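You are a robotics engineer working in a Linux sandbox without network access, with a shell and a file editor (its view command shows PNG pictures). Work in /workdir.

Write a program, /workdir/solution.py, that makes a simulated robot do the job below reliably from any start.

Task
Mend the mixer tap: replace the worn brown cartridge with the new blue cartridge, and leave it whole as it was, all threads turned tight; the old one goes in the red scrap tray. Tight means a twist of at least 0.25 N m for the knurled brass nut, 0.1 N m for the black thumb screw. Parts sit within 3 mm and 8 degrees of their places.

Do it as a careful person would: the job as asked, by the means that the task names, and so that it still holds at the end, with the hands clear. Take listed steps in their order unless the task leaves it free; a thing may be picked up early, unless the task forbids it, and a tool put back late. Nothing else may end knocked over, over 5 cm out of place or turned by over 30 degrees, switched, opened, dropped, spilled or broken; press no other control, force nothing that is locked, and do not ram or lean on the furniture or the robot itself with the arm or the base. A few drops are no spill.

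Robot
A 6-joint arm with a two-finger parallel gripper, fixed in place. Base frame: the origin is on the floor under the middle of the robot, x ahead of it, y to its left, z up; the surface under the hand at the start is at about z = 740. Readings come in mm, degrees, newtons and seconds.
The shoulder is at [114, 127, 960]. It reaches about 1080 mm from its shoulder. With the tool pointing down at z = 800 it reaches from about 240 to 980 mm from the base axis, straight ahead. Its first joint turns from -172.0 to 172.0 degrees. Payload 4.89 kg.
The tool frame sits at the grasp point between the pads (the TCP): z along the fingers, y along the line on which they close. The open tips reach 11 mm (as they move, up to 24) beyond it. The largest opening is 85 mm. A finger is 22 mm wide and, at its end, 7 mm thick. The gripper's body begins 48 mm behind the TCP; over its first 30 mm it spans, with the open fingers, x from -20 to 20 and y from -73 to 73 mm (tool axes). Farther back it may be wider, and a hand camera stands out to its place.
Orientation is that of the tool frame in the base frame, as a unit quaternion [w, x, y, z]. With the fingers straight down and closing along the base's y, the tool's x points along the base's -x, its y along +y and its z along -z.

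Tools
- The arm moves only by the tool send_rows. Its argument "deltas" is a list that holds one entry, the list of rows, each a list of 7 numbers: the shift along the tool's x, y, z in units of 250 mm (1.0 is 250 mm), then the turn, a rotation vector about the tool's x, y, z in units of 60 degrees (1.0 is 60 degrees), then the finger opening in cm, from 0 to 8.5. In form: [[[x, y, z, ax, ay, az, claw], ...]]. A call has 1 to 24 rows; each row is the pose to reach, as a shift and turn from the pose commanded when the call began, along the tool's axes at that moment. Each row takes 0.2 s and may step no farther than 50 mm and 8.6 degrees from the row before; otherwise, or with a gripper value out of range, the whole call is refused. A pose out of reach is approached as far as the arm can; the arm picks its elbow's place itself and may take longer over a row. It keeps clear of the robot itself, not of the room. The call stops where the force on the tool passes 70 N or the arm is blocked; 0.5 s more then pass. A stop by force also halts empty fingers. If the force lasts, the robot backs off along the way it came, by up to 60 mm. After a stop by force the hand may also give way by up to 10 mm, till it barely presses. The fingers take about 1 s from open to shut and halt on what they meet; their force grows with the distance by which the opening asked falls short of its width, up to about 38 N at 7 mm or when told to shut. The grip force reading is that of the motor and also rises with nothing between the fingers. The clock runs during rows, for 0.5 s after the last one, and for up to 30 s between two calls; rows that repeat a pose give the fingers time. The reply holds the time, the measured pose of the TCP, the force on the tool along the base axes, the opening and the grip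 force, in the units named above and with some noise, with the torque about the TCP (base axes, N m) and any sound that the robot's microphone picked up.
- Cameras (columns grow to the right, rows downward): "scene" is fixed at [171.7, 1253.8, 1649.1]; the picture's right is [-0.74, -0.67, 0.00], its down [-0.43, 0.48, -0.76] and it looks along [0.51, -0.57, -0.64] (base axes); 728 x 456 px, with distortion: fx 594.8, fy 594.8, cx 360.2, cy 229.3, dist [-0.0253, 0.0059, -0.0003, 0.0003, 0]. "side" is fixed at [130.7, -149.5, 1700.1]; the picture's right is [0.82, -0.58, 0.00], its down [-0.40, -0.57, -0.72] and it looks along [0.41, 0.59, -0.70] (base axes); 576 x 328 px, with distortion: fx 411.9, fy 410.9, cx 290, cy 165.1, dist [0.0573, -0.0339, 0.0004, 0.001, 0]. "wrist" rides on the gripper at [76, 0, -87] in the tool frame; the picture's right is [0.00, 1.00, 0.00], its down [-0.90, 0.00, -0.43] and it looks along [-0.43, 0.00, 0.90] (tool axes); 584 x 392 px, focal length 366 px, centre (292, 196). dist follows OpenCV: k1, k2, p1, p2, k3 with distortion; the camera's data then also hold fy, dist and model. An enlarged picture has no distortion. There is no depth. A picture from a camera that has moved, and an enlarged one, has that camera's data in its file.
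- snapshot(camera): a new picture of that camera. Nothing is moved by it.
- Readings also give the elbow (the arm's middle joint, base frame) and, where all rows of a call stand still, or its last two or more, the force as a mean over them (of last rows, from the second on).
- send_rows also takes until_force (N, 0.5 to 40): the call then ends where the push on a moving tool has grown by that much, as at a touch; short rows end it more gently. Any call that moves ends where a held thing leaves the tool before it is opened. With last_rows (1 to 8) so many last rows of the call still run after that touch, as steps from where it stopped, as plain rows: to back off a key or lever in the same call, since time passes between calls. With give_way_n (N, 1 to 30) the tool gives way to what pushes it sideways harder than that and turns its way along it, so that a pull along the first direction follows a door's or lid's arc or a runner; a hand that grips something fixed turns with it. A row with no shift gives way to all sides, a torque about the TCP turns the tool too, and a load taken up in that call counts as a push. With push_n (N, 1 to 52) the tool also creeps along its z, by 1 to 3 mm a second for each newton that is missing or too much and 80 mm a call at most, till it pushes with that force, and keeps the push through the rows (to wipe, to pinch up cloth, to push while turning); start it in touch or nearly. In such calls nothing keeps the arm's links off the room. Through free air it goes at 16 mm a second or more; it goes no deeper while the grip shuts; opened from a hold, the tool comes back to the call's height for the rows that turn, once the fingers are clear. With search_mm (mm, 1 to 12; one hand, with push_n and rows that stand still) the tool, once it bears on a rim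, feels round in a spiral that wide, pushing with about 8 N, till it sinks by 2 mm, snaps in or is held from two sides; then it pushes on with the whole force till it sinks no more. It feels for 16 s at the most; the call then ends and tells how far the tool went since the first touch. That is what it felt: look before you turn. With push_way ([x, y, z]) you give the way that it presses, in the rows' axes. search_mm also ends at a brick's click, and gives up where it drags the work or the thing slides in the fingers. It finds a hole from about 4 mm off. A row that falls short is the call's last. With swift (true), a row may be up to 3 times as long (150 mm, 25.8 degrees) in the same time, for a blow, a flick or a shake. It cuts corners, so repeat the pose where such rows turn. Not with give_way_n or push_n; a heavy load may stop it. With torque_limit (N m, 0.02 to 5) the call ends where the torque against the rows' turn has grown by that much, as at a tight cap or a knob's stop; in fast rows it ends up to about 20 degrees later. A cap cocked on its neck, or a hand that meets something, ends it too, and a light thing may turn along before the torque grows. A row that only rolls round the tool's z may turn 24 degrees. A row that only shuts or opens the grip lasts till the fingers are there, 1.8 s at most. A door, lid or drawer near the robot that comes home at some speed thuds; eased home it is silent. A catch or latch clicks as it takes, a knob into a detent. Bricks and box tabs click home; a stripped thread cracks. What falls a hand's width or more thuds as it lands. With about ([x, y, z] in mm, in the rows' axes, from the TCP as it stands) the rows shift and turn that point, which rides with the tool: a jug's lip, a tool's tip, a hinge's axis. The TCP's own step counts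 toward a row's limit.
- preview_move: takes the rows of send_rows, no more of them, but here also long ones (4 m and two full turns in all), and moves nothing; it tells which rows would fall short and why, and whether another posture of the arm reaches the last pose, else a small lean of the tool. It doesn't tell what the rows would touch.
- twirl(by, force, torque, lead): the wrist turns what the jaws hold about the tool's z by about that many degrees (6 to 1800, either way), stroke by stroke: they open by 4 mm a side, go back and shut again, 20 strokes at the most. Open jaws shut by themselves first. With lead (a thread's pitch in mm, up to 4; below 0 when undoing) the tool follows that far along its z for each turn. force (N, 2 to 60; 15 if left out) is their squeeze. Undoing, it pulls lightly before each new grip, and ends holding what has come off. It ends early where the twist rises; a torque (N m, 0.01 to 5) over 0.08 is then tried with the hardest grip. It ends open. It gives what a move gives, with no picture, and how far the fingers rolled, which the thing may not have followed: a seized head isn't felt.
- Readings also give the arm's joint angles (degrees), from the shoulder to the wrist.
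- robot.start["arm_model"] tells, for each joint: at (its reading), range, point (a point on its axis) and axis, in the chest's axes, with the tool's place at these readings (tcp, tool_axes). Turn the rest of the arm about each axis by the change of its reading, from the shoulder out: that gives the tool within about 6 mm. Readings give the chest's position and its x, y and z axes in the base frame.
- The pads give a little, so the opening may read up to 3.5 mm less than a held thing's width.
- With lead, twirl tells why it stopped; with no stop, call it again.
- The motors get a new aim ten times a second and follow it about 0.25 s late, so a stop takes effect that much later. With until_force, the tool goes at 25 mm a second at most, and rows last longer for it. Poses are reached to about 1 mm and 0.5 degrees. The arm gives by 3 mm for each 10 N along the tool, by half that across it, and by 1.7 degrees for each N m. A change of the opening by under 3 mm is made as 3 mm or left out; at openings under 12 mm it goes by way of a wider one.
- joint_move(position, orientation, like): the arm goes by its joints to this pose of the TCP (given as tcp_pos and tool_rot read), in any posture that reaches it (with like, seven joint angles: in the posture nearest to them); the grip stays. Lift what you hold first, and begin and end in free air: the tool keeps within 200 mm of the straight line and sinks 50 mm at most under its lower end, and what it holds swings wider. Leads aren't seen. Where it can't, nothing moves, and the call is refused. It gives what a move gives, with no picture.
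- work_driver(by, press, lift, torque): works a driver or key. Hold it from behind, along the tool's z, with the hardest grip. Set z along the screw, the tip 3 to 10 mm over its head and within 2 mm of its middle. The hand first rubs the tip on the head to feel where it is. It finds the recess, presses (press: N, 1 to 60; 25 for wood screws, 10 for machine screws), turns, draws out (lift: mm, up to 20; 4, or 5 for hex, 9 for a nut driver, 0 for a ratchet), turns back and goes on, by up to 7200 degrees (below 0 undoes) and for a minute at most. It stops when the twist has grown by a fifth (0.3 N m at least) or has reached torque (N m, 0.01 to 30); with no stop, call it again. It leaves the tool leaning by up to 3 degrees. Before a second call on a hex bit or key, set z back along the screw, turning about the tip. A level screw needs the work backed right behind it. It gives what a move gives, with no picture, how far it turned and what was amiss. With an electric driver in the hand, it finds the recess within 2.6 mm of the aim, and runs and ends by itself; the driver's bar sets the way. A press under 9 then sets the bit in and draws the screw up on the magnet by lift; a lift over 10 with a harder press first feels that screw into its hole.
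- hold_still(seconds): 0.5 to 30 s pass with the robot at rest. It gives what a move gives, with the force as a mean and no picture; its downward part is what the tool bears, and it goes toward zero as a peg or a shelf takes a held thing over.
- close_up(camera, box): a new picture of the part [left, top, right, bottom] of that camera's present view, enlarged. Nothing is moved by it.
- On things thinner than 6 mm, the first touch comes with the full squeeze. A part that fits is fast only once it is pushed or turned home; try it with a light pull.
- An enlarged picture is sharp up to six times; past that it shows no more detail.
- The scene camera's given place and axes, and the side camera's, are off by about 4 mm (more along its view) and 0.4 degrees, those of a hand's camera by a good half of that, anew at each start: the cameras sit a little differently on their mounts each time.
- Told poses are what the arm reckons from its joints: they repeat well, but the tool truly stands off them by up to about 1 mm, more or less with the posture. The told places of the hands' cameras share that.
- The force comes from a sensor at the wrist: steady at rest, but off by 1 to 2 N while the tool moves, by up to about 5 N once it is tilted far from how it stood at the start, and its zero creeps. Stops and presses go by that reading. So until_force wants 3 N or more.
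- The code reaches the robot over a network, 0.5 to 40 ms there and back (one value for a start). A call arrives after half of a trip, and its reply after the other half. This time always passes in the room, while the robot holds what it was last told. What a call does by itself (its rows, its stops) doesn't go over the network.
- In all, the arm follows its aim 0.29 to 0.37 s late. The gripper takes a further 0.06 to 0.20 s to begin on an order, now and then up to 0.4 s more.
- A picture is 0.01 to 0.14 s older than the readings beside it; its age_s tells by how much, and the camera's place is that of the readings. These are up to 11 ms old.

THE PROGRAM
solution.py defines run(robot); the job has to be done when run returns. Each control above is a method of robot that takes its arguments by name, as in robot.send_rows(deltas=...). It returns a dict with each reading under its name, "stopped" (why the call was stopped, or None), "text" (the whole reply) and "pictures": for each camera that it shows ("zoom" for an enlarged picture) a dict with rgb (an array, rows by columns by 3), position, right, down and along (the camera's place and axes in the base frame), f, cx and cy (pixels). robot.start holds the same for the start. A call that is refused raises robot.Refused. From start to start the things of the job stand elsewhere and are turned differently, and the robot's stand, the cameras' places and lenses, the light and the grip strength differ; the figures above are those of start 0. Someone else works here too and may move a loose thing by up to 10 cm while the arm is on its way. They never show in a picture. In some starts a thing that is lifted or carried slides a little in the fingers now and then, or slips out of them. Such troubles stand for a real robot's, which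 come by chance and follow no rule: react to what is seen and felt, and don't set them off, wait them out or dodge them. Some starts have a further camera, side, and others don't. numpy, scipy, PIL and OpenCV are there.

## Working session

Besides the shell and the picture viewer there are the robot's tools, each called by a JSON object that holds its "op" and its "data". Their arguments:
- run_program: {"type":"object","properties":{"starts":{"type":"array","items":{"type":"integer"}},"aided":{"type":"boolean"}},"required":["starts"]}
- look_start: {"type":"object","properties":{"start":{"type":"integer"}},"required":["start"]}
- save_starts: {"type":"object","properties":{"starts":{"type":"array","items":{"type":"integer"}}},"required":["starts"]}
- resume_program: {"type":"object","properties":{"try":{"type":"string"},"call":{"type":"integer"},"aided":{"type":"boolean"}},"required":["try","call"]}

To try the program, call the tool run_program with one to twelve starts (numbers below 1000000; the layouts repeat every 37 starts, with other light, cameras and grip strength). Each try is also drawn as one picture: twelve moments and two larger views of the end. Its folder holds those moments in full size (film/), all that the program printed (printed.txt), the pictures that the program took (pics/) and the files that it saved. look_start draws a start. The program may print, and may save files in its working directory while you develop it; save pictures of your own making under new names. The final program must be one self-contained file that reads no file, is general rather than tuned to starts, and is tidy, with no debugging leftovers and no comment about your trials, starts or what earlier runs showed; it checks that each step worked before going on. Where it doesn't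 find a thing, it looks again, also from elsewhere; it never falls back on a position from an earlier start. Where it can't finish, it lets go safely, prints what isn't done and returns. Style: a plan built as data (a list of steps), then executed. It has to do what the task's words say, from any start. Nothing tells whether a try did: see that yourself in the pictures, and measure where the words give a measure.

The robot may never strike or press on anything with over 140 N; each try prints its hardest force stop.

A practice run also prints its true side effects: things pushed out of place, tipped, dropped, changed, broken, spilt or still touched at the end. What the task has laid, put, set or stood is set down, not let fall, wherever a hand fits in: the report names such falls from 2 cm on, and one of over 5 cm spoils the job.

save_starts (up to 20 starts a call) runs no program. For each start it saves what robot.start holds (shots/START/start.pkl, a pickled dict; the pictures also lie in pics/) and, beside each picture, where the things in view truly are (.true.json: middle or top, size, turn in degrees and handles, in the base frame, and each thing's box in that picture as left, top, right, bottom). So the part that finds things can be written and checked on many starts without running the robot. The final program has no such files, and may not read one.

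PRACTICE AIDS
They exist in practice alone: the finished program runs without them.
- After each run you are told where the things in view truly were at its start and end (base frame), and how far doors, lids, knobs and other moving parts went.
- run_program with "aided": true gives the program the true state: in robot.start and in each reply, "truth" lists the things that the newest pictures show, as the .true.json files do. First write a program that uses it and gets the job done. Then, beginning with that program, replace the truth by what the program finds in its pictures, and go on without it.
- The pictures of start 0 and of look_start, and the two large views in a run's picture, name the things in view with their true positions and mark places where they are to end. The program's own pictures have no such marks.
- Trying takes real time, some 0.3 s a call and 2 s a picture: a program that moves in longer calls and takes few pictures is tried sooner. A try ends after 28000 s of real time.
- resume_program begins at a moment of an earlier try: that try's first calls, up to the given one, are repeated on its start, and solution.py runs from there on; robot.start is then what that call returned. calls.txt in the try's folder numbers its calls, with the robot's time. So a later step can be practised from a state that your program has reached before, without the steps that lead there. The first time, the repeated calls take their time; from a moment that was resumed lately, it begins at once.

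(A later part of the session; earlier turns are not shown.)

{"op": "run_program", "data": {"starts": [0], "aided": true}}

```text
start 0: the program crashed; ended at 13 s after 24 calls; force stops 0; side effects: none; picture: runs/004_start0/film.png
truly, at the start (base frame, mm): mixer tap middle [616.0, 542.0, 794.0], turned -61.0 degrees; blue cartridge middle [647.0, 378.0, 778.0], turned -24.0 degrees; tap lever middle [610.0, 539.0, 879.0], turned -61.0 degrees; chrome cover middle [642.0, 557.0, 845.0], turned -61.0 degrees; black thumb screw middle [642.0, 557.0, 884.0], turned -61.0 degrees; scrap top [641.0, 226.0, 753.0], turned 17.0 degrees
truly, at the end (base frame, mm): mixer tap middle [616.0, 542.0, 794.0], turned -61.0 degrees; blue cartridge middle [647.0, 378.0, 778.0], turned -24.0 degrees; tap lever middle [610.0, 539.0, 879.0], turned -61.0 degrees; chrome cover middle [642.0, 557.0, 845.0], turned -61.0 degrees; black thumb screw middle [642.0, 557.0, 884.0], turned -61.0 degrees; scrap top [641.0, 226.0, 753.0], turned 17.0 degrees; green work board middle [662.0, 458.0, 754.0], turned -85.0 degrees; red scrap tray middle [641.0, 226.0, 760.0], turned 17.0 degrees
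1.60 times; it has an f, cx and cy of its own
time_s: 2.4
tcp_pos: [641.2, 557.7, 999.7]
tool_rot: [0.001, 0.0, 1.0, -0.001]
force: [0.3, -0.6, 0.0]
wrist_torque: [0.1, 0.04, -0.01]
finger_gap: 85.2
grasp_force: 0.0
joint angles: [34.2, 45.4, 0.0, 47.0, 92.4, 90.1, 34.2]
elbow: [306.1, 176.1, 1257.9]
chest position: [-0.2, 0.0, 959.9]
chest axes: [[1.0, 0.0004, 0.0], [-0.0004, 1.0, 0.0], [0.0, 0.0, 1.0]]
taken
time_s: 4.3
tcp_pos: [641.8, 557.2, 929.7]
tool_rot: [0.0, 0.0, 1.0, 0.0]
force: [-0.2, -0.1, 0.0]
wrist_torque: [-0.01, 0.0, 0.01]
finger_gap: 85.2
grasp_force: 0.2
joint angles: [34.2, 46.9, 0.0, 54.7, 101.6, 90.0, 34.2]
elbow: [313.2, 180.2, 1250.0]
chest position: [-0.2, -0.1, 959.9]
chest axes: [[1.0, 0.0, 0.0], [0.0, 1.0, 0.0], [0.0, 0.0, 1.0]]
taken
time_s: 7.9
tcp_pos: [641.9, 557.3, 929.7]
tool_rot: [-0.002, -0.706, 0.708, 0.001]
force: [-0.1, 0.0, -0.2]
wrist_torque: [0.0, 0.0, 0.01]
finger_gap: 85.2
grasp_force: 0.1
joint angles: [34.2, 47.1, 0.0, 54.3, 101.1, 90.0, -55.7]
elbow: [313.0, 180.9, 1249.9]
chest position: [-0.2, -0.1, 959.9]
chest axes: [[1.0, 0.0, 0.0], [0.0, 1.0, 0.0], [0.0, 0.0, 1.0]]
taken
time_s: 11.3
tcp_pos: [647.2, 377.7, 870.2]
tool_rot: [-0.001, 0.0, 1.0, 0.003]
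force: [-0.6, 0.2, -0.2]
wrist_torque: [-0.04, -0.07, 0.01]
finger_gap: 85.2
grasp_force: 0.0
joint angles: [21.6, 35.2, 0.0, 84.7, 119.9, 89.7, 21.6]
elbow: [285.1, 96.8, 1307.0]
chest position: [-0.2, -0.1, 959.9]
chest axes: [[1.0, -0.0001, 0.0], [0.0001, 1.0, 0.0], [0.0, 0.0, 1.0]]
taken
Traceback (most recent call last):
  File "solution.py", line 18, in run
    r=robot.joint_move(position=list(p),orientation=q_of(down(yaw)))
Refused: it found no way there; nothing moved
```

```bash
cd /workdir && ls runs/004_start0 runs/004_start0/pics; cat runs/004_start0/calls.txt; head -5 runs/004_start0/printed.txt; cat runs/004_start0/pics/001*.json
```

```text
runs/004_start0:
calls.txt
film
film.png
pics
printed.txt
solution.py

runs/004_start0/pics:
000_scene.json
000_scene.png
000_side.json
000_side.png
000_wrist.json
000_wrist.png
001_zoom.json
001_zoom.png
002_zoom.json
002_zoom.png
003_zoom.json
003_zoom.png
004_zoom.json
004_zoom.png
005_zoom.json
005_zoom.png
006_zoom.json
006_zoom.png
007_zoom.json
007_zoom.png
009_wrist.json
009_wrist.png
010_zoom.json
010_zoom.png
013_wrist.json
013_wrist.png
014_zoom.json
014_zoom.png
018_wrist.json
018_wrist.png
019_zoom.json
019_zoom.png
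023_wrist.json
023_wrist.png
024_zoom.json
024_zoom.png
1 0.1 s close_up
2 0.1 s close_up
3 0.1 s close_up
4 0.2 s close_up
5 0.2 s close_up
6 0.2 s close_up
7 0.3 s close_up
8 2.4 s joint_move
9 2.4 s snapshot
10 2.4 s close_up
11 3.3 s joint_move
12 4.3 s joint_move
13 4.3 s snapshot
14 4.3 s close_up
15 5.3 s joint_move
16 7.9 s joint_move
17 7.9 s snapshot
18 8.0 s close_up
19 9.0 s joint_move
20 11.3 s joint_move
21 11.3 s snapshot
22 11.4 s close_up
23 12.5 s joint_move
1.60 times; it has an f, cx and cy of its own
time_s: 2.4
tcp_pos: [641.2, 557.7, 999.7]
tool_rot: [0.001, 0.0, 1.0, -0.001]
force: [0.3, -0.6, 0.0]
{"position": [171.7, 1253.8, 1649.1], "right": [-0.7422, -0.6702, 0.0], "down": [-0.4318, 0.4782, -0.7648], "along": [0.5125, -0.5676, -0.6443], "f": 952.3, "cx": 601.3, "cy": 111.7, "age_s": 0.086}
```

View /workdir/runs/004_start0/film.png

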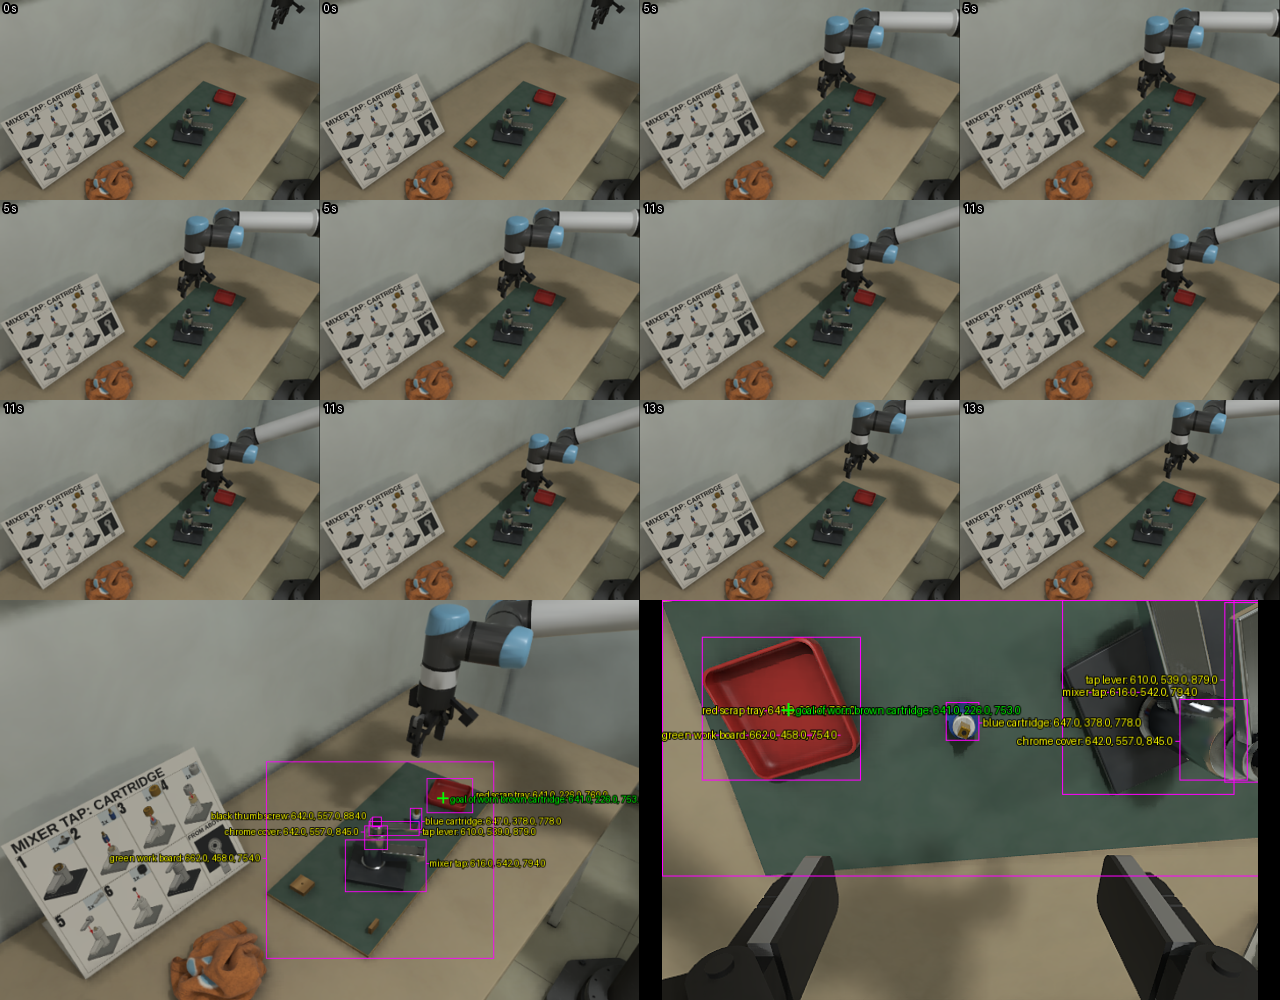

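```bash
cd /workdir && cat > mont.py <<'E'
import sys
from PIL import Image, ImageDraw
def mont(files,out,cols=3,scale=1.0):
    ims=[Image.open(f).convert('RGB') for f in files]
    ims=[i.resize((int(i.width*scale),int(i.height*scale)),Image.LANCZOS) for i in ims]
    w=max(i.width for i in ims);h=max(i.height for i in ims)
    rows=(len(ims)+cols-1)//cols
    M=Image.new('RGB',(w*cols,h*rows))
    for k,(i,f) in enumerate(zip(ims,files)):
        M.paste(i,((k%cols)*w,(k//cols)*h))
        ImageDraw.Draw(M).text(((k%cols)*w+3,(k//cols)*h+3),'/'.join(f.split('/')[-3::2]),fill=(255,255,0))
    M.save(out)
if __name__=='__main__':
    mont(sys.argv[4:],sys.argv[1],int(sys.argv[2]),float(sys.argv[3]))
E
mkdir -p v; P=runs/004_start0/pics; python3 mont.py v/a.png 3 1 $P/00[2-7]_zoom.png; python3 mont.py v/b.png 2 1 $P/009_wrist.png $P/010_zoom.png $P/013_wrist.png $P/014_zoom.png; python3 mont.py v/c.png 2 1 $P/018_wrist.png $P/019_zoom.png $P/023_wrist.png $P/024_zoom.png; python3 -c "
from PIL import Image
import glob
for f in sorted(glob.glob('$P/*zoom.png')): print(f,Image.open(f).size)"
```

```text
runs/004_start0/pics/001_zoom.png (728, 453)
runs/004_start0/pics/002_zoom.png (728, 453)
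runs/004_start0/pics/003_zoom.png (728, 453)
runs/004_start0/pics/004_zoom.png (728, 453)
runs/004_start0/pics/005_zoom.png (728, 453)
runs/004_start0/pics/006_zoom.png (728, 453)
runs/004_start0/pics/007_zoom.png (728, 453)
runs/004_start0/pics/010_zoom.png (584, 392)
runs/004_start0/pics/014_zoom.png (584, 392)
runs/004_start0/pics/019_zoom.png (584, 392)
runs/004_start0/pics/024_zoom.png (584, 392)
```

View /workdir/v/a.png

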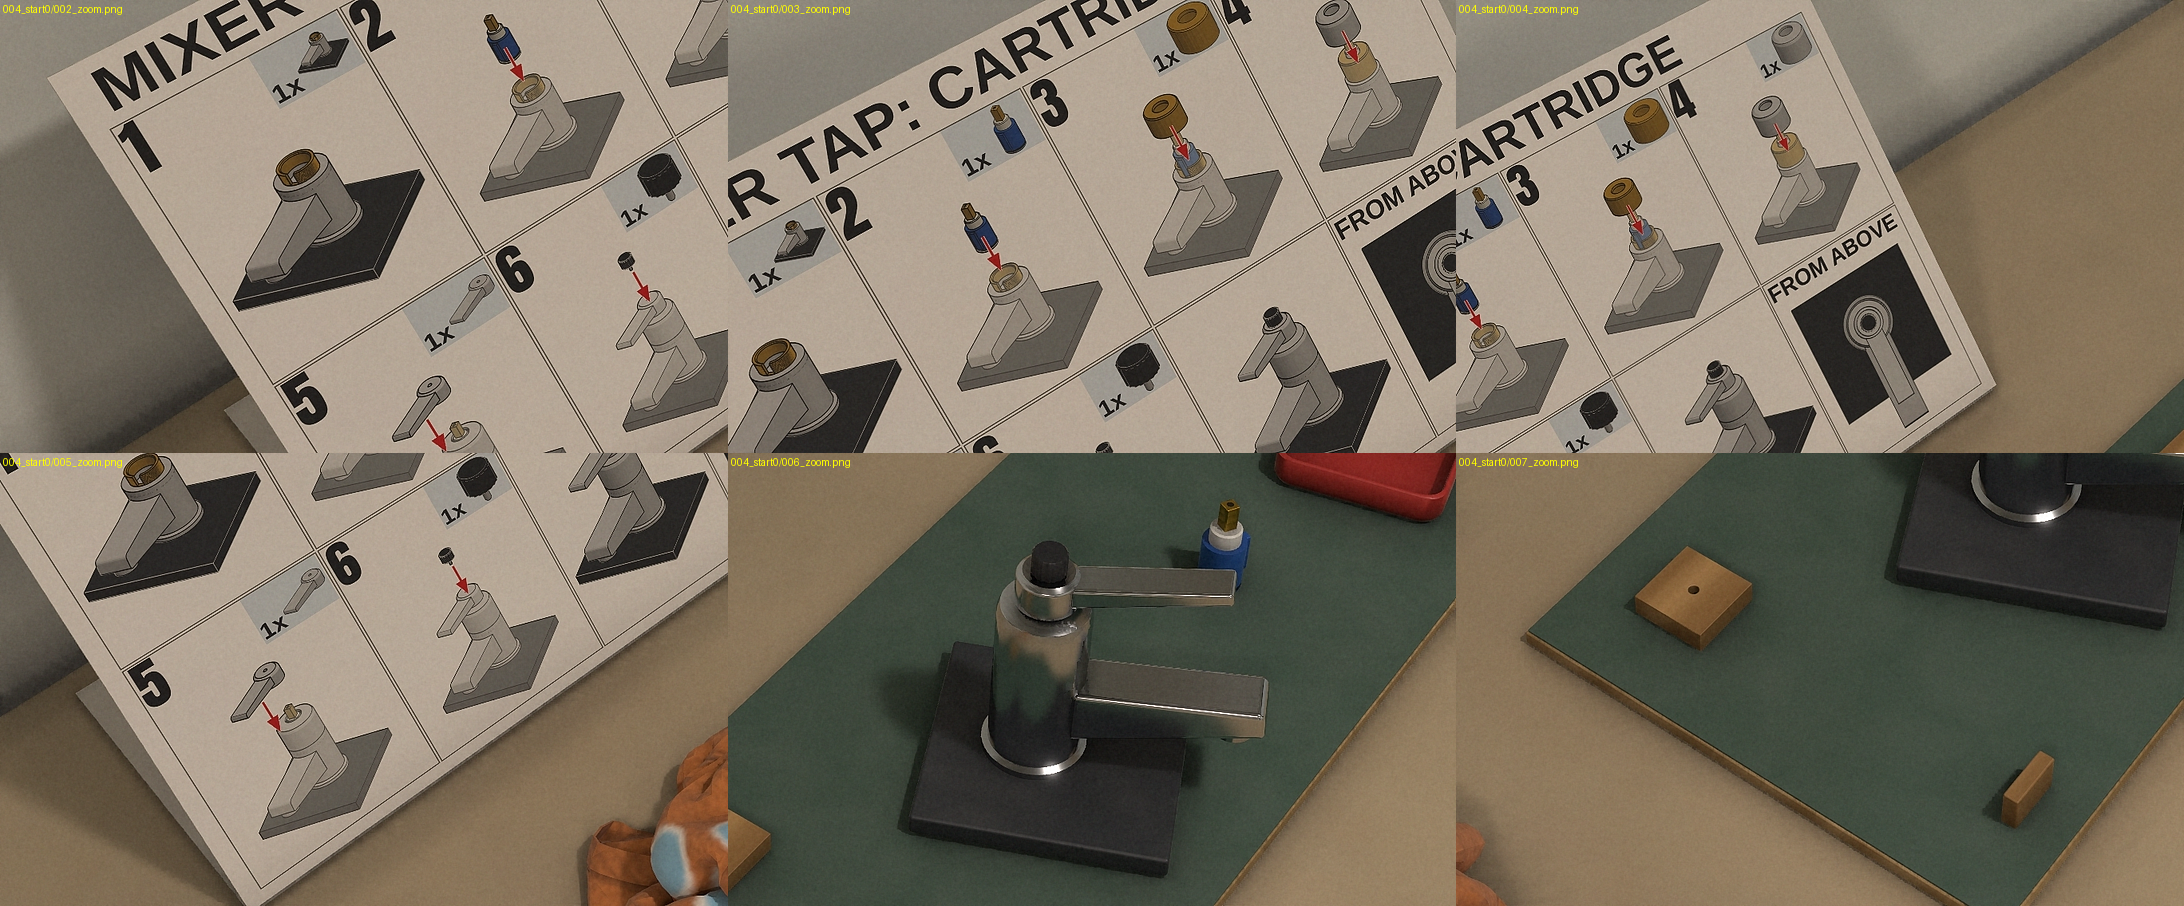

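View /workdir/v/b.png

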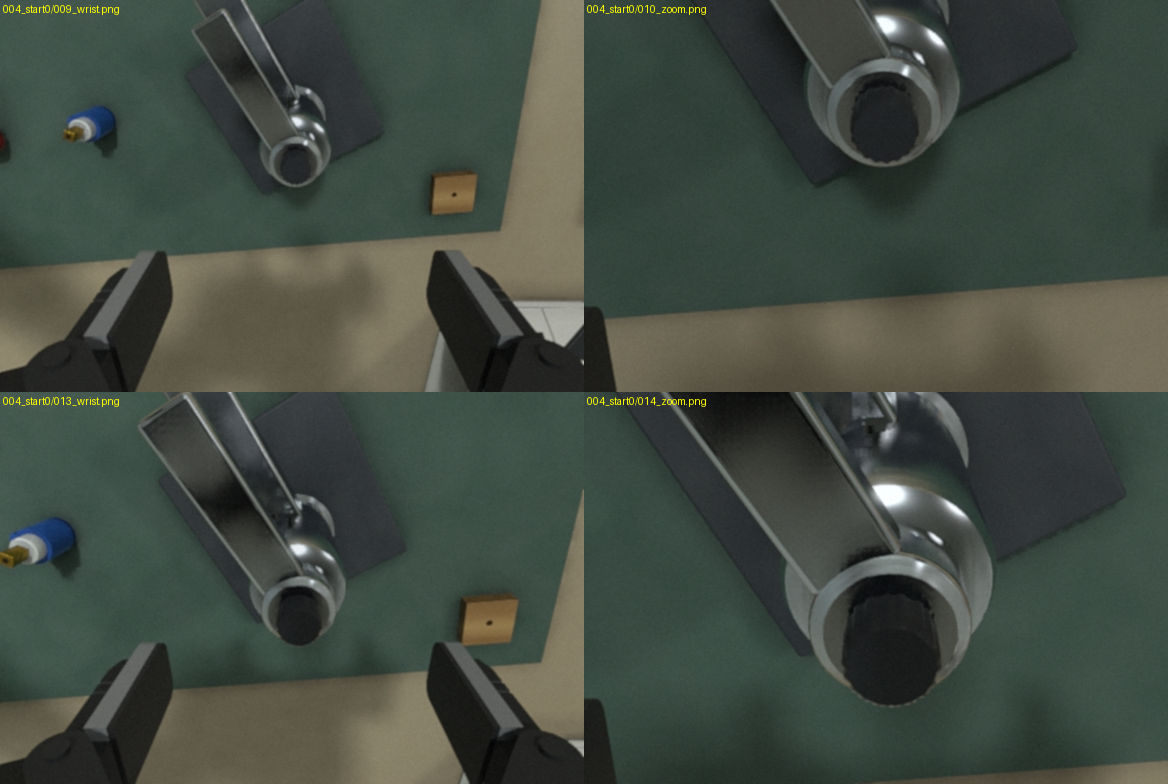

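View /workdir/v/c.png

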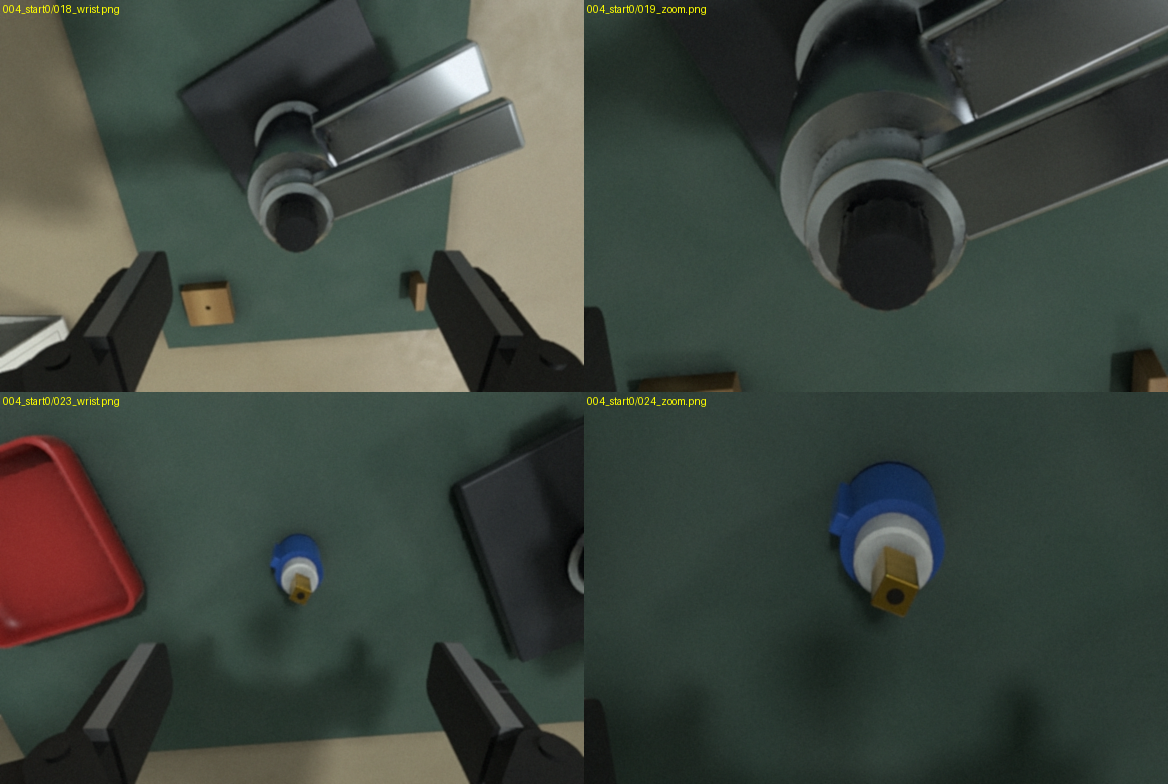

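```bash
cd /workdir && python3 mont.py v/a.png 4 0.66 $(for s in $(seq 0 15); do echo shots/$s/pics/000_scene.png; done); python3 mont.py v/b.png 4 0.66 $(for s in $(seq 16 36); do echo shots/$s/pics/000_scene.png; done)
```

```text
(no output)
```

View /workdir/v/a.png

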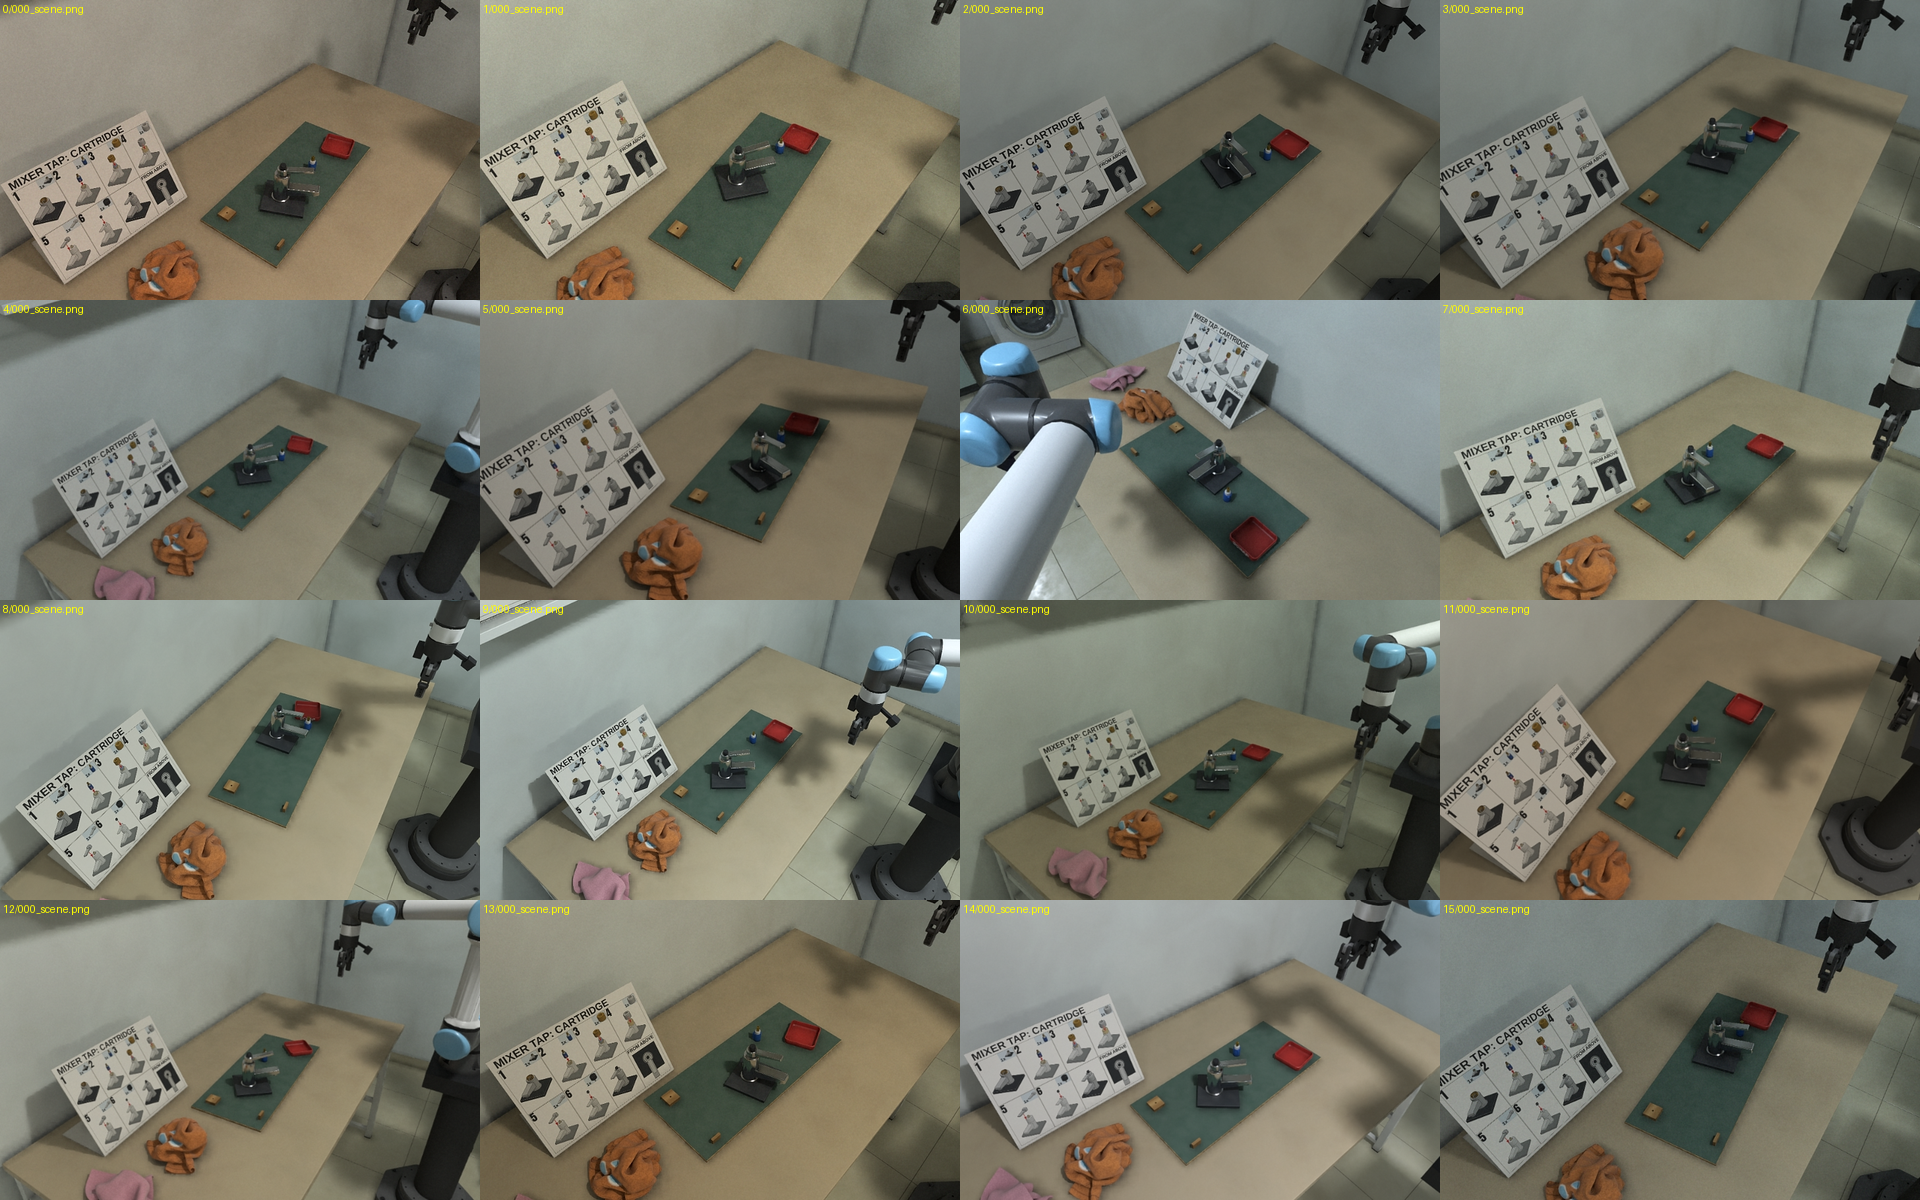

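View /workdir/v/b.png

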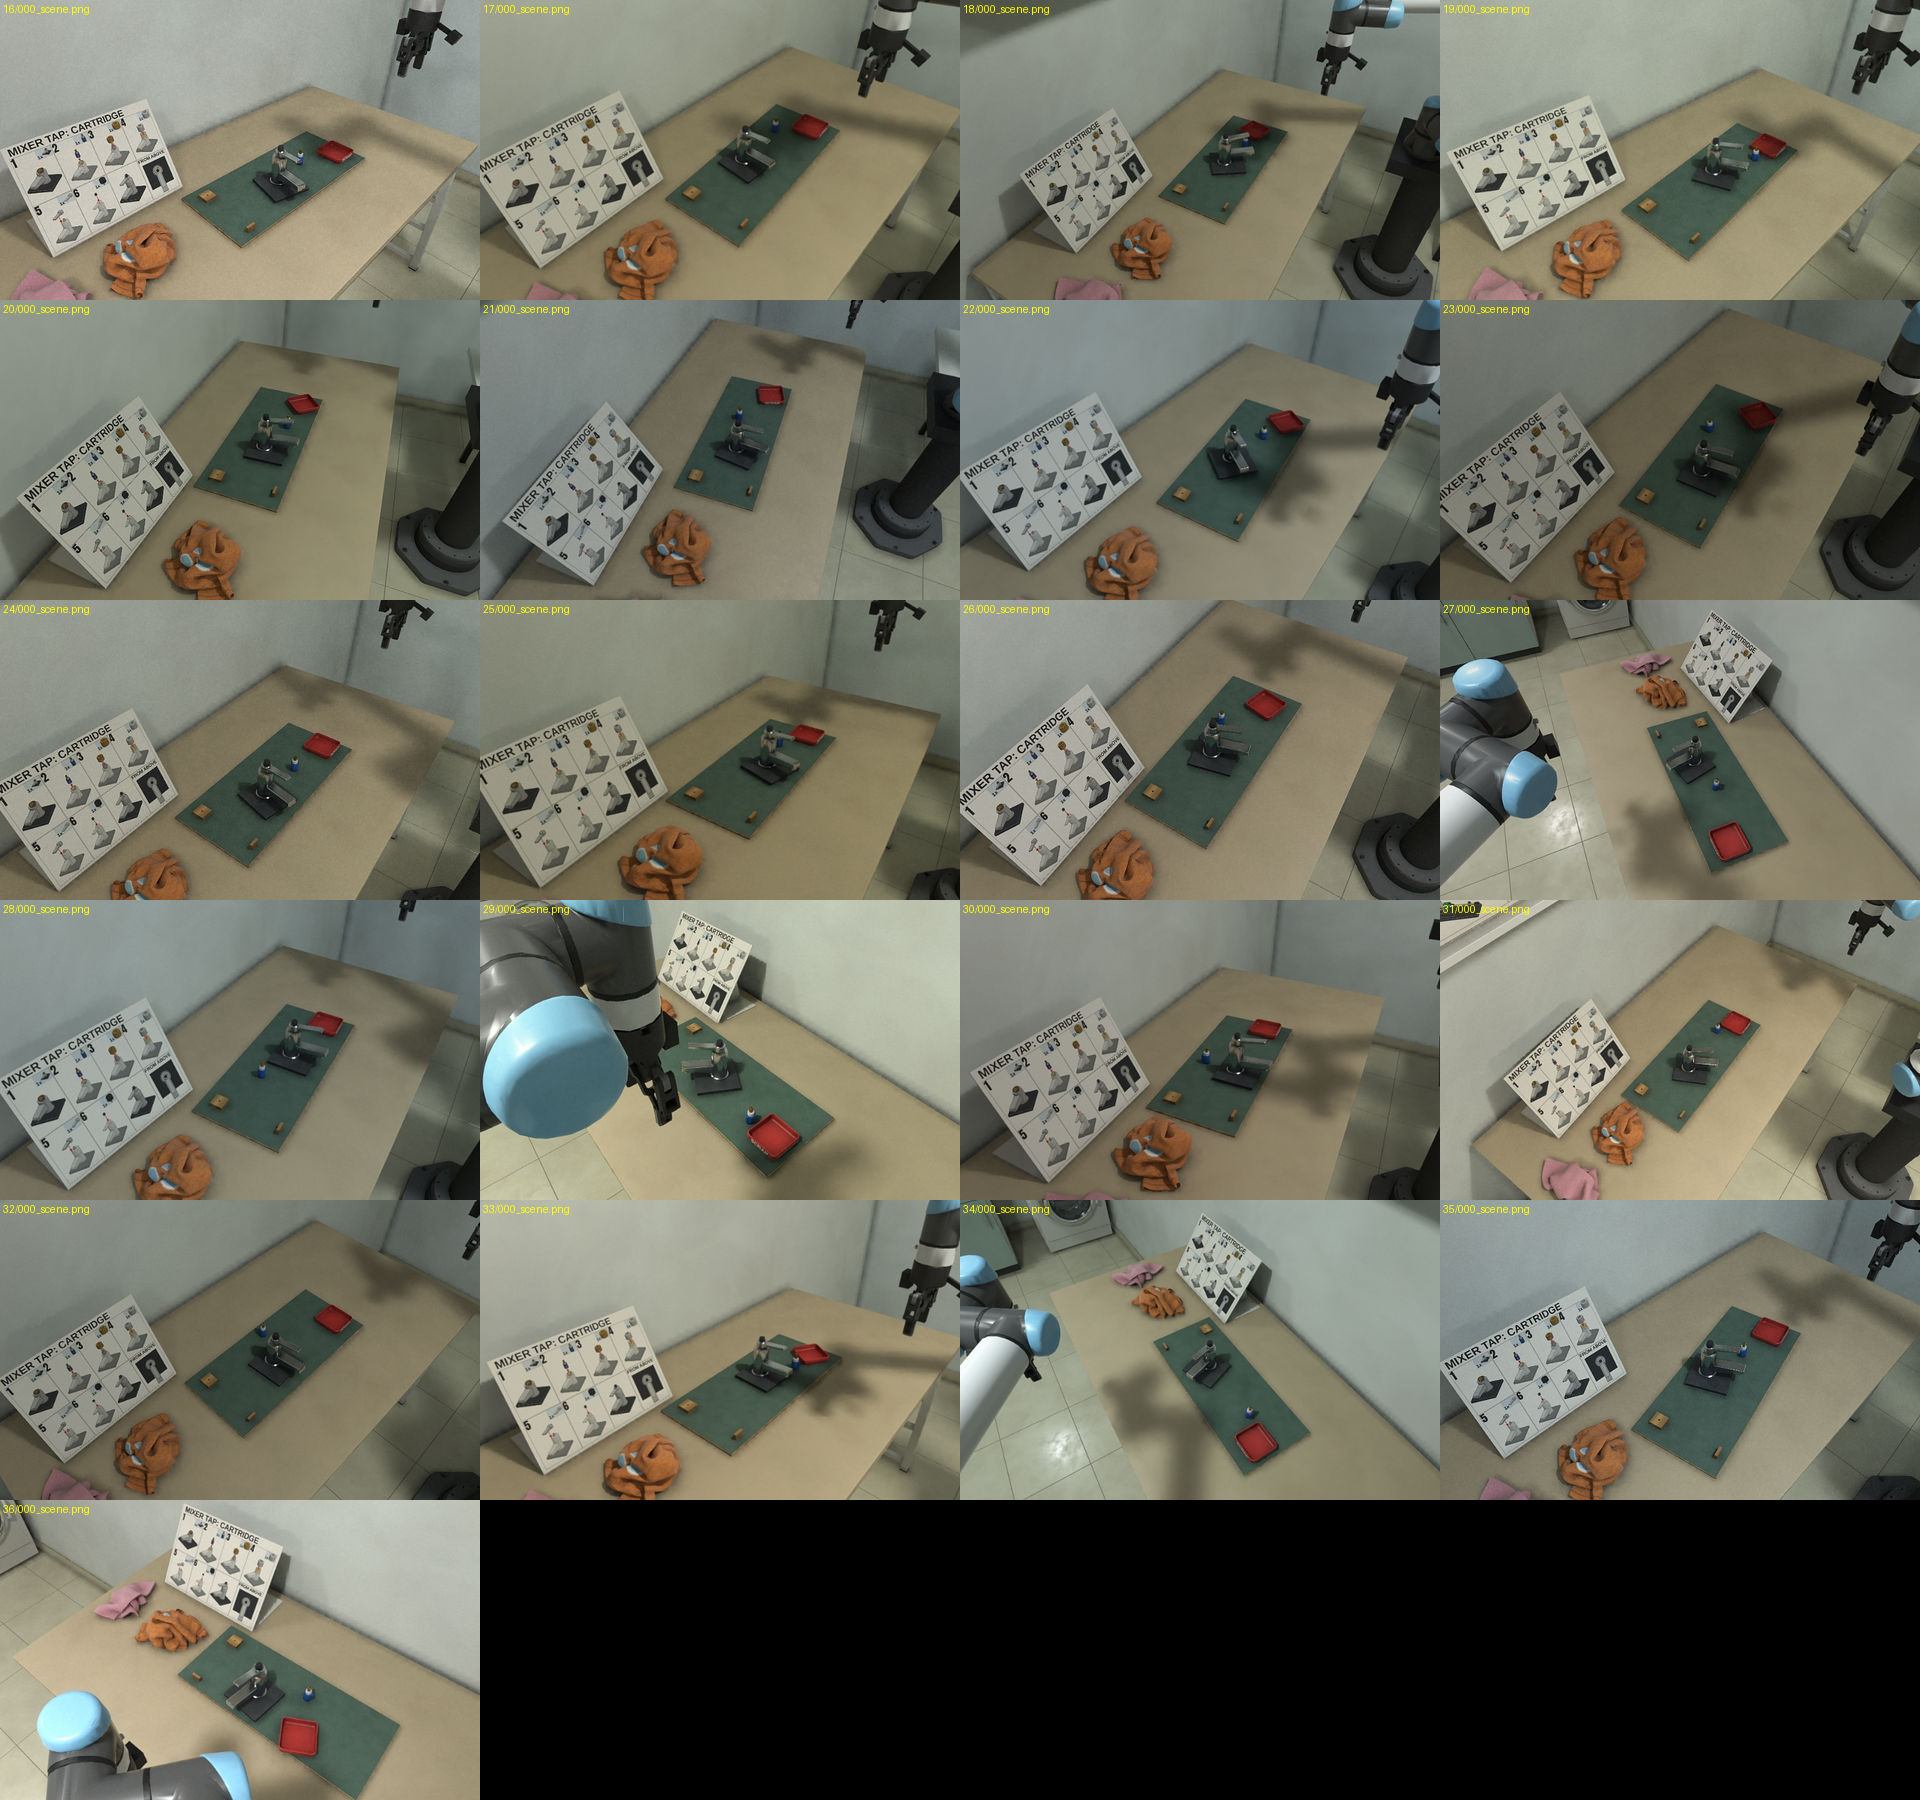

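```bash
cd /workdir && cat > lib0.py <<'E'
import numpy as np, time
from scipy.spatial.transform import Rotation as Rot
np.set_printoptions(precision=2,suppress=True,linewidth=200)
def R_of(q): return Rot.from_quat([q[1],q[2],q[3],q[0]]).as_matrix()
def q_of(R):
    x,y,z,w=Rot.from_matrix(R).as_quat(); return [float(w),float(x),float(y),float(z)]
def down(yaw): return Rot.from_euler('z',yaw,degrees=True).as_matrix()@np.diag([-1.,1,-1])
def tip(w): return 11+np.sqrt(57.5**2-(37-(85.4-w)/2)**2)-44
class Arm:
    def __init__(s,robot):
        s.r=robot; s.truth={}; s.take(robot.start,'start'); s.gap=s.last['finger_gap']; s.n=0
    def take(s,r,what,verbose=False):
        if 'tcp_pos' in r:
            s.last=r; s.p=np.array(r['tcp_pos']); s.R=R_of(r['tool_rot'])
            yaw=np.degrees(np.arctan2(-s.R[1,0],-s.R[0,0]))
            extra=[l for l in r['text'].split('\n') if not l.startswith(('time_s','tcp_pos','tool_rot','force:','wrist_torque','finger_gap','grasp_force','joint angles','elbow','chest'))]
            print(f"{r['time_s']:6.1f} {what:10s} p{s.p} yaw {yaw:.1f} z{s.R[:2,2]*57.3} F{r['force']} T{r['wrist_torque']} gap {r['finger_gap']} gf {r['grasp_force']} j6 {r['joint angles'][-1]} stop={r['stopped']} {extra} {list(r.get('pictures',{}))}")
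        for t in r.get('truth',[]) if isinstance(r.get('truth',[]),list) else r['truth'].get('things',[]):
            s.truth[t['name']]=t
        return r
    def show(s,*names):
        for n,t in s.truth.items():
            if any(k in n for k in names): print('     TRUE',n,t.get('centre',t.get('top')),t['size'],'yaw',t['yaw'],'tilt',t.get('tilt'),t.get('foot_top_z'),{k:v for k,v in t.items() if k not in('name','centre','top','size','yaw','tilt','foot_top_z','box')})
    def yaw(s): return np.degrees(np.arctan2(-s.R[1,0],-s.R[0,0]))
    def move(s,p=None,R=None,gap=None,step=40,astep=8,hold=0,**kw):
        p=s.p if p is None else np.array(p,float); R=s.R if R is None else R
        if gap is not None: s.gap=gap
        d=s.R.T@(p-s.p); rv=Rot.from_matrix(s.R.T@R).as_rotvec(degrees=True)
        n=max(1,int(np.ceil(max(np.linalg.norm(d)/step,np.linalg.norm(rv)/astep))))
        if n+hold>24:
            f=20/n
            s.move(s.p+(p-s.p)*f,s.R@Rot.from_rotvec(rv*f,degrees=True).as_matrix(),step=step,astep=astep,**kw)
            return s.move(p,R,step=step,astep=astep,hold=hold,**kw)
        rows=[[*(d*min(1,k/n)/250),*(rv*min(1,k/n)/60),min(8.5,s.gap/10)] for k in range(1,n+1+hold)]
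        return s.take(s.r.send_rows(deltas=[[[float(x) for x in r] for r in rows]],**kw),'move')
    def rel(s,d,**kw): return s.move(s.p+np.array(d,float),**kw)
    def grip(s,gap,**kw):
        s.gap=gap
        return s.take(s.r.send_rows(deltas=[[[0,0,0,0,0,0,gap/10]]*3],**kw),'grip')
    def jm(s,p,R): return s.take(s.r.joint_move(position=[float(x) for x in p],orientation=q_of(R)),'jmove')
    def twirl(s,**kw): return s.take(s.r.twirl(**kw),'twirl')
    def snap(s,c='wrist'): return s.take(s.r.snapshot(camera=c),'snap')
    def zoom(s,c,box): return s.take(s.r.close_up(camera=c,box=[int(b) for b in box]),'zoom')
    def scene_at(s,P,half=60,cam='scene'):
        c=s.r.start['pictures'][cam] if cam in s.r.start.get('pictures',{}) else s.snap(cam)['pictures'][cam]
        d=np.array(P)-c['position']; z=d@c['along']; u=c['cx']+c['f']*(d@c['right'])/z; v=c['cy']+c['f']*(d@c['down'])/z
        return s.zoom(cam,[u-half,v-half*.62,u+half,v+half*.62])
E
cat > e.py <<'E'
def run(robot):
    a=Arm(robot)
    print(robot.start['truth'])
    T=np.array([642,557.])
    a.jm([*T,960],down(29))
    t0=time.time()
    a.move([*T,930],down(29),gap=32)
    print(time.time()-t0)
    a.move([*T,910],down(29))
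    a.scene_at([*T,880])
    a.grip(0)
    a.snap(); a.show('screw','lever','tap')
    for i in range(4):
        t0=time.time()
        a.twirl(by=-360,force=30,lead=-1.0)
        print(time.time()-t0)
        a.scene_at([*T,880]); a.snap(); a.show('screw','lever','tap')
        if a.last['finger_gap']<19: break
E
cat lib0.py e.py > solution.py
```

```text
(no output)
```

{"op": "run_program", "data": {"starts": [0], "aided": true}}

```text
start 0: the program ran to its end; ended at 140 s after 18 calls; force stops 0; side effects: mx screw is still touched; picture: runs/005_start0/film.png
truly, at the start (base frame, mm): mixer tap middle [616.0, 542.0, 794.0], turned -61.0 degrees; blue cartridge middle [647.0, 378.0, 778.0], turned -24.0 degrees; tap lever middle [610.0, 539.0, 879.0], turned -61.0 degrees; chrome cover middle [642.0, 557.0, 845.0], turned -61.0 degrees; black thumb screw middle [642.0, 557.0, 884.0], turned -61.0 degrees; scrap top [641.0, 226.0, 753.0], turned 17.0 degrees
truly, at the end (base frame, mm): mixer tap middle [616.0, 542.0, 794.0], turned -61.0 degrees; blue cartridge middle [647.0, 378.0, 778.0], turned -24.0 degrees; tap lever middle [610.0, 539.0, 876.0], turned -61.0 degrees; chrome cover middle [642.0, 557.0, 845.0], turned -61.0 degrees; black thumb screw middle [642.0, 557.0, 892.0], turned -80.0 degrees; scrap top [641.0, 226.0, 753.0], turned 17.0 degrees; green work board middle [662.0, 458.0, 754.0], turned -85.0 degrees; red scrap tray middle [641.0, 226.0, 760.0], turned 17.0 degrees; orange t-shirt middle [686.0, 973.0, 770.0], its own corners (two of the hem, then the upper outer ends) [[654.0, 962.0, 748.0], [680.0, 955.0, 741.0], [744.0, 887.0, 741.0], [659.0, 1073.0, 742.0]], the middle of its top edge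 [730.0, 990.0, 742.0], 22% lying open
[]
     TRUE mixer tap [616.0, 542.0, 794.0] [130.0, 167.0, 90.0] yaw -61.0 tilt 0 [749.0, 839.0] {}
     TRUE tap lever [610.0, 539.0, 879.0] [32.0, 105.0, 29.0] yaw -61.0 tilt 0 [864.0, 893.0] {}
     TRUE black thumb screw [642.0, 557.0, 884.0] [18.0, 18.0, 22.0] yaw -61.0 tilt 0 [873.0, 895.0] {}
  42.8 twirl      p[642.3 557.7 910.6] yaw 29.0 z[ 0.25 -0.05] F[-0.3, -0.2, 0.4] T[0.03, -0.02, 0.01] gap 26.4 gf 0.1 j6 5.2 stop=None ['mean force: [-0.38, -0.42, 0.36]', 'fingers rolled: -360.0', 'strokes: 4'] []
61.80909848213196
     TRUE mixer tap [616.0, 542.0, 794.0] [130.0, 167.0, 90.0] yaw -61.0 tilt 0 [749.0, 839.0] {}
     TRUE tap lever [610.0, 539.0, 877.0] [32.0, 105.0, 29.0] yaw -61.0 tilt 3 [860.0, 894.0] {}
     TRUE black thumb screw [642.0, 557.0, 885.0] [18.0, 18.0, 22.0] yaw -61.0 tilt 0 [874.0, 896.0] {}
  79.8 twirl      p[642.4 557.5 912.2] yaw 29.3 z[ 0.59 -0.44] F[-0.1, -0.2, -0.3] T[0.01, -0.01, 0.01] gap 26.4 gf 0.0 j6 5.1 stop=None ['mean force: [-0.1, -0.38, -0.27]', 'fingers rolled: -360.0', 'strokes: 4'] []
41.617767572402954
     TRUE mixer tap [616.0, 542.0, 794.0] [130.0, 167.0, 90.0] yaw -61.0 tilt 0 [749.0, 839.0] {}
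     TRUE tap lever [610.0, 539.0, 877.0] [32.0, 105.0, 29.0] yaw -61.0 tilt 3 [859.0, 894.0] {}
     TRUE black thumb screw [642.0, 557.0, 885.0] [18.0, 18.0, 22.0] yaw -61.0 tilt 0 [874.0, 896.0] {}
 117.3 twirl      p[642.7 558.  913. ] yaw 29.7 z[ 0.63 -1.02] F[0.0, -0.4, -0.2] T[0.03, 0.02, 0.0] gap 26.4 gf 0.0 j6 5.0 stop=None ['mean force: [0.0, -0.33, -0.06]', 'fingers rolled: -360.0', 'strokes: 4'] []
49.9167206287384
     TRUE mixer tap [616.0, 542.0, 794.0] [130.0, 167.0, 90.0] yaw -61.0 tilt 0 [749.0, 839.0] {}
     TRUE tap lever [610.0, 539.0, 877.0] [32.0, 105.0, 29.0] yaw -61.0 tilt 4 [859.0, 894.0] {}
     TRUE black thumb screw [642.0, 557.0, 886.0] [18.0, 18.0, 22.0] yaw -60.0 tilt 0 [875.0, 897.0] {}
 139.9 twirl      p[642.3 557.5 918.8] yaw -170.5 z[ 0.29 -0.78] F[-0.3, 0.1, 0.3] T[-0.04, -0.04, -0.01] gap 18.0 gf 37.9 j6 -155.1 stop=it has come off its thread and is still held ['fingers rolled: -340.0', 'strokes: 3', 'stopped: it has come off its thread and is still held'] []
35.53811693191528
     TRUE mixer tap [616.0, 542.0, 794.0] [130.0, 167.0, 90.0] yaw -61.0 tilt 0 [749.0, 839.0] {}
     TRUE tap lever [610.0, 539.0, 876.0] [32.0, 105.0, 29.0] yaw -61.0 tilt 4 [858.0, 894.0] {}
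     TRUE black thumb screw [642.0, 557.0, 892.0] [18.0, 18.0, 22.0] yaw -80.0 tilt 1 [881.0, 903.0] {}
```

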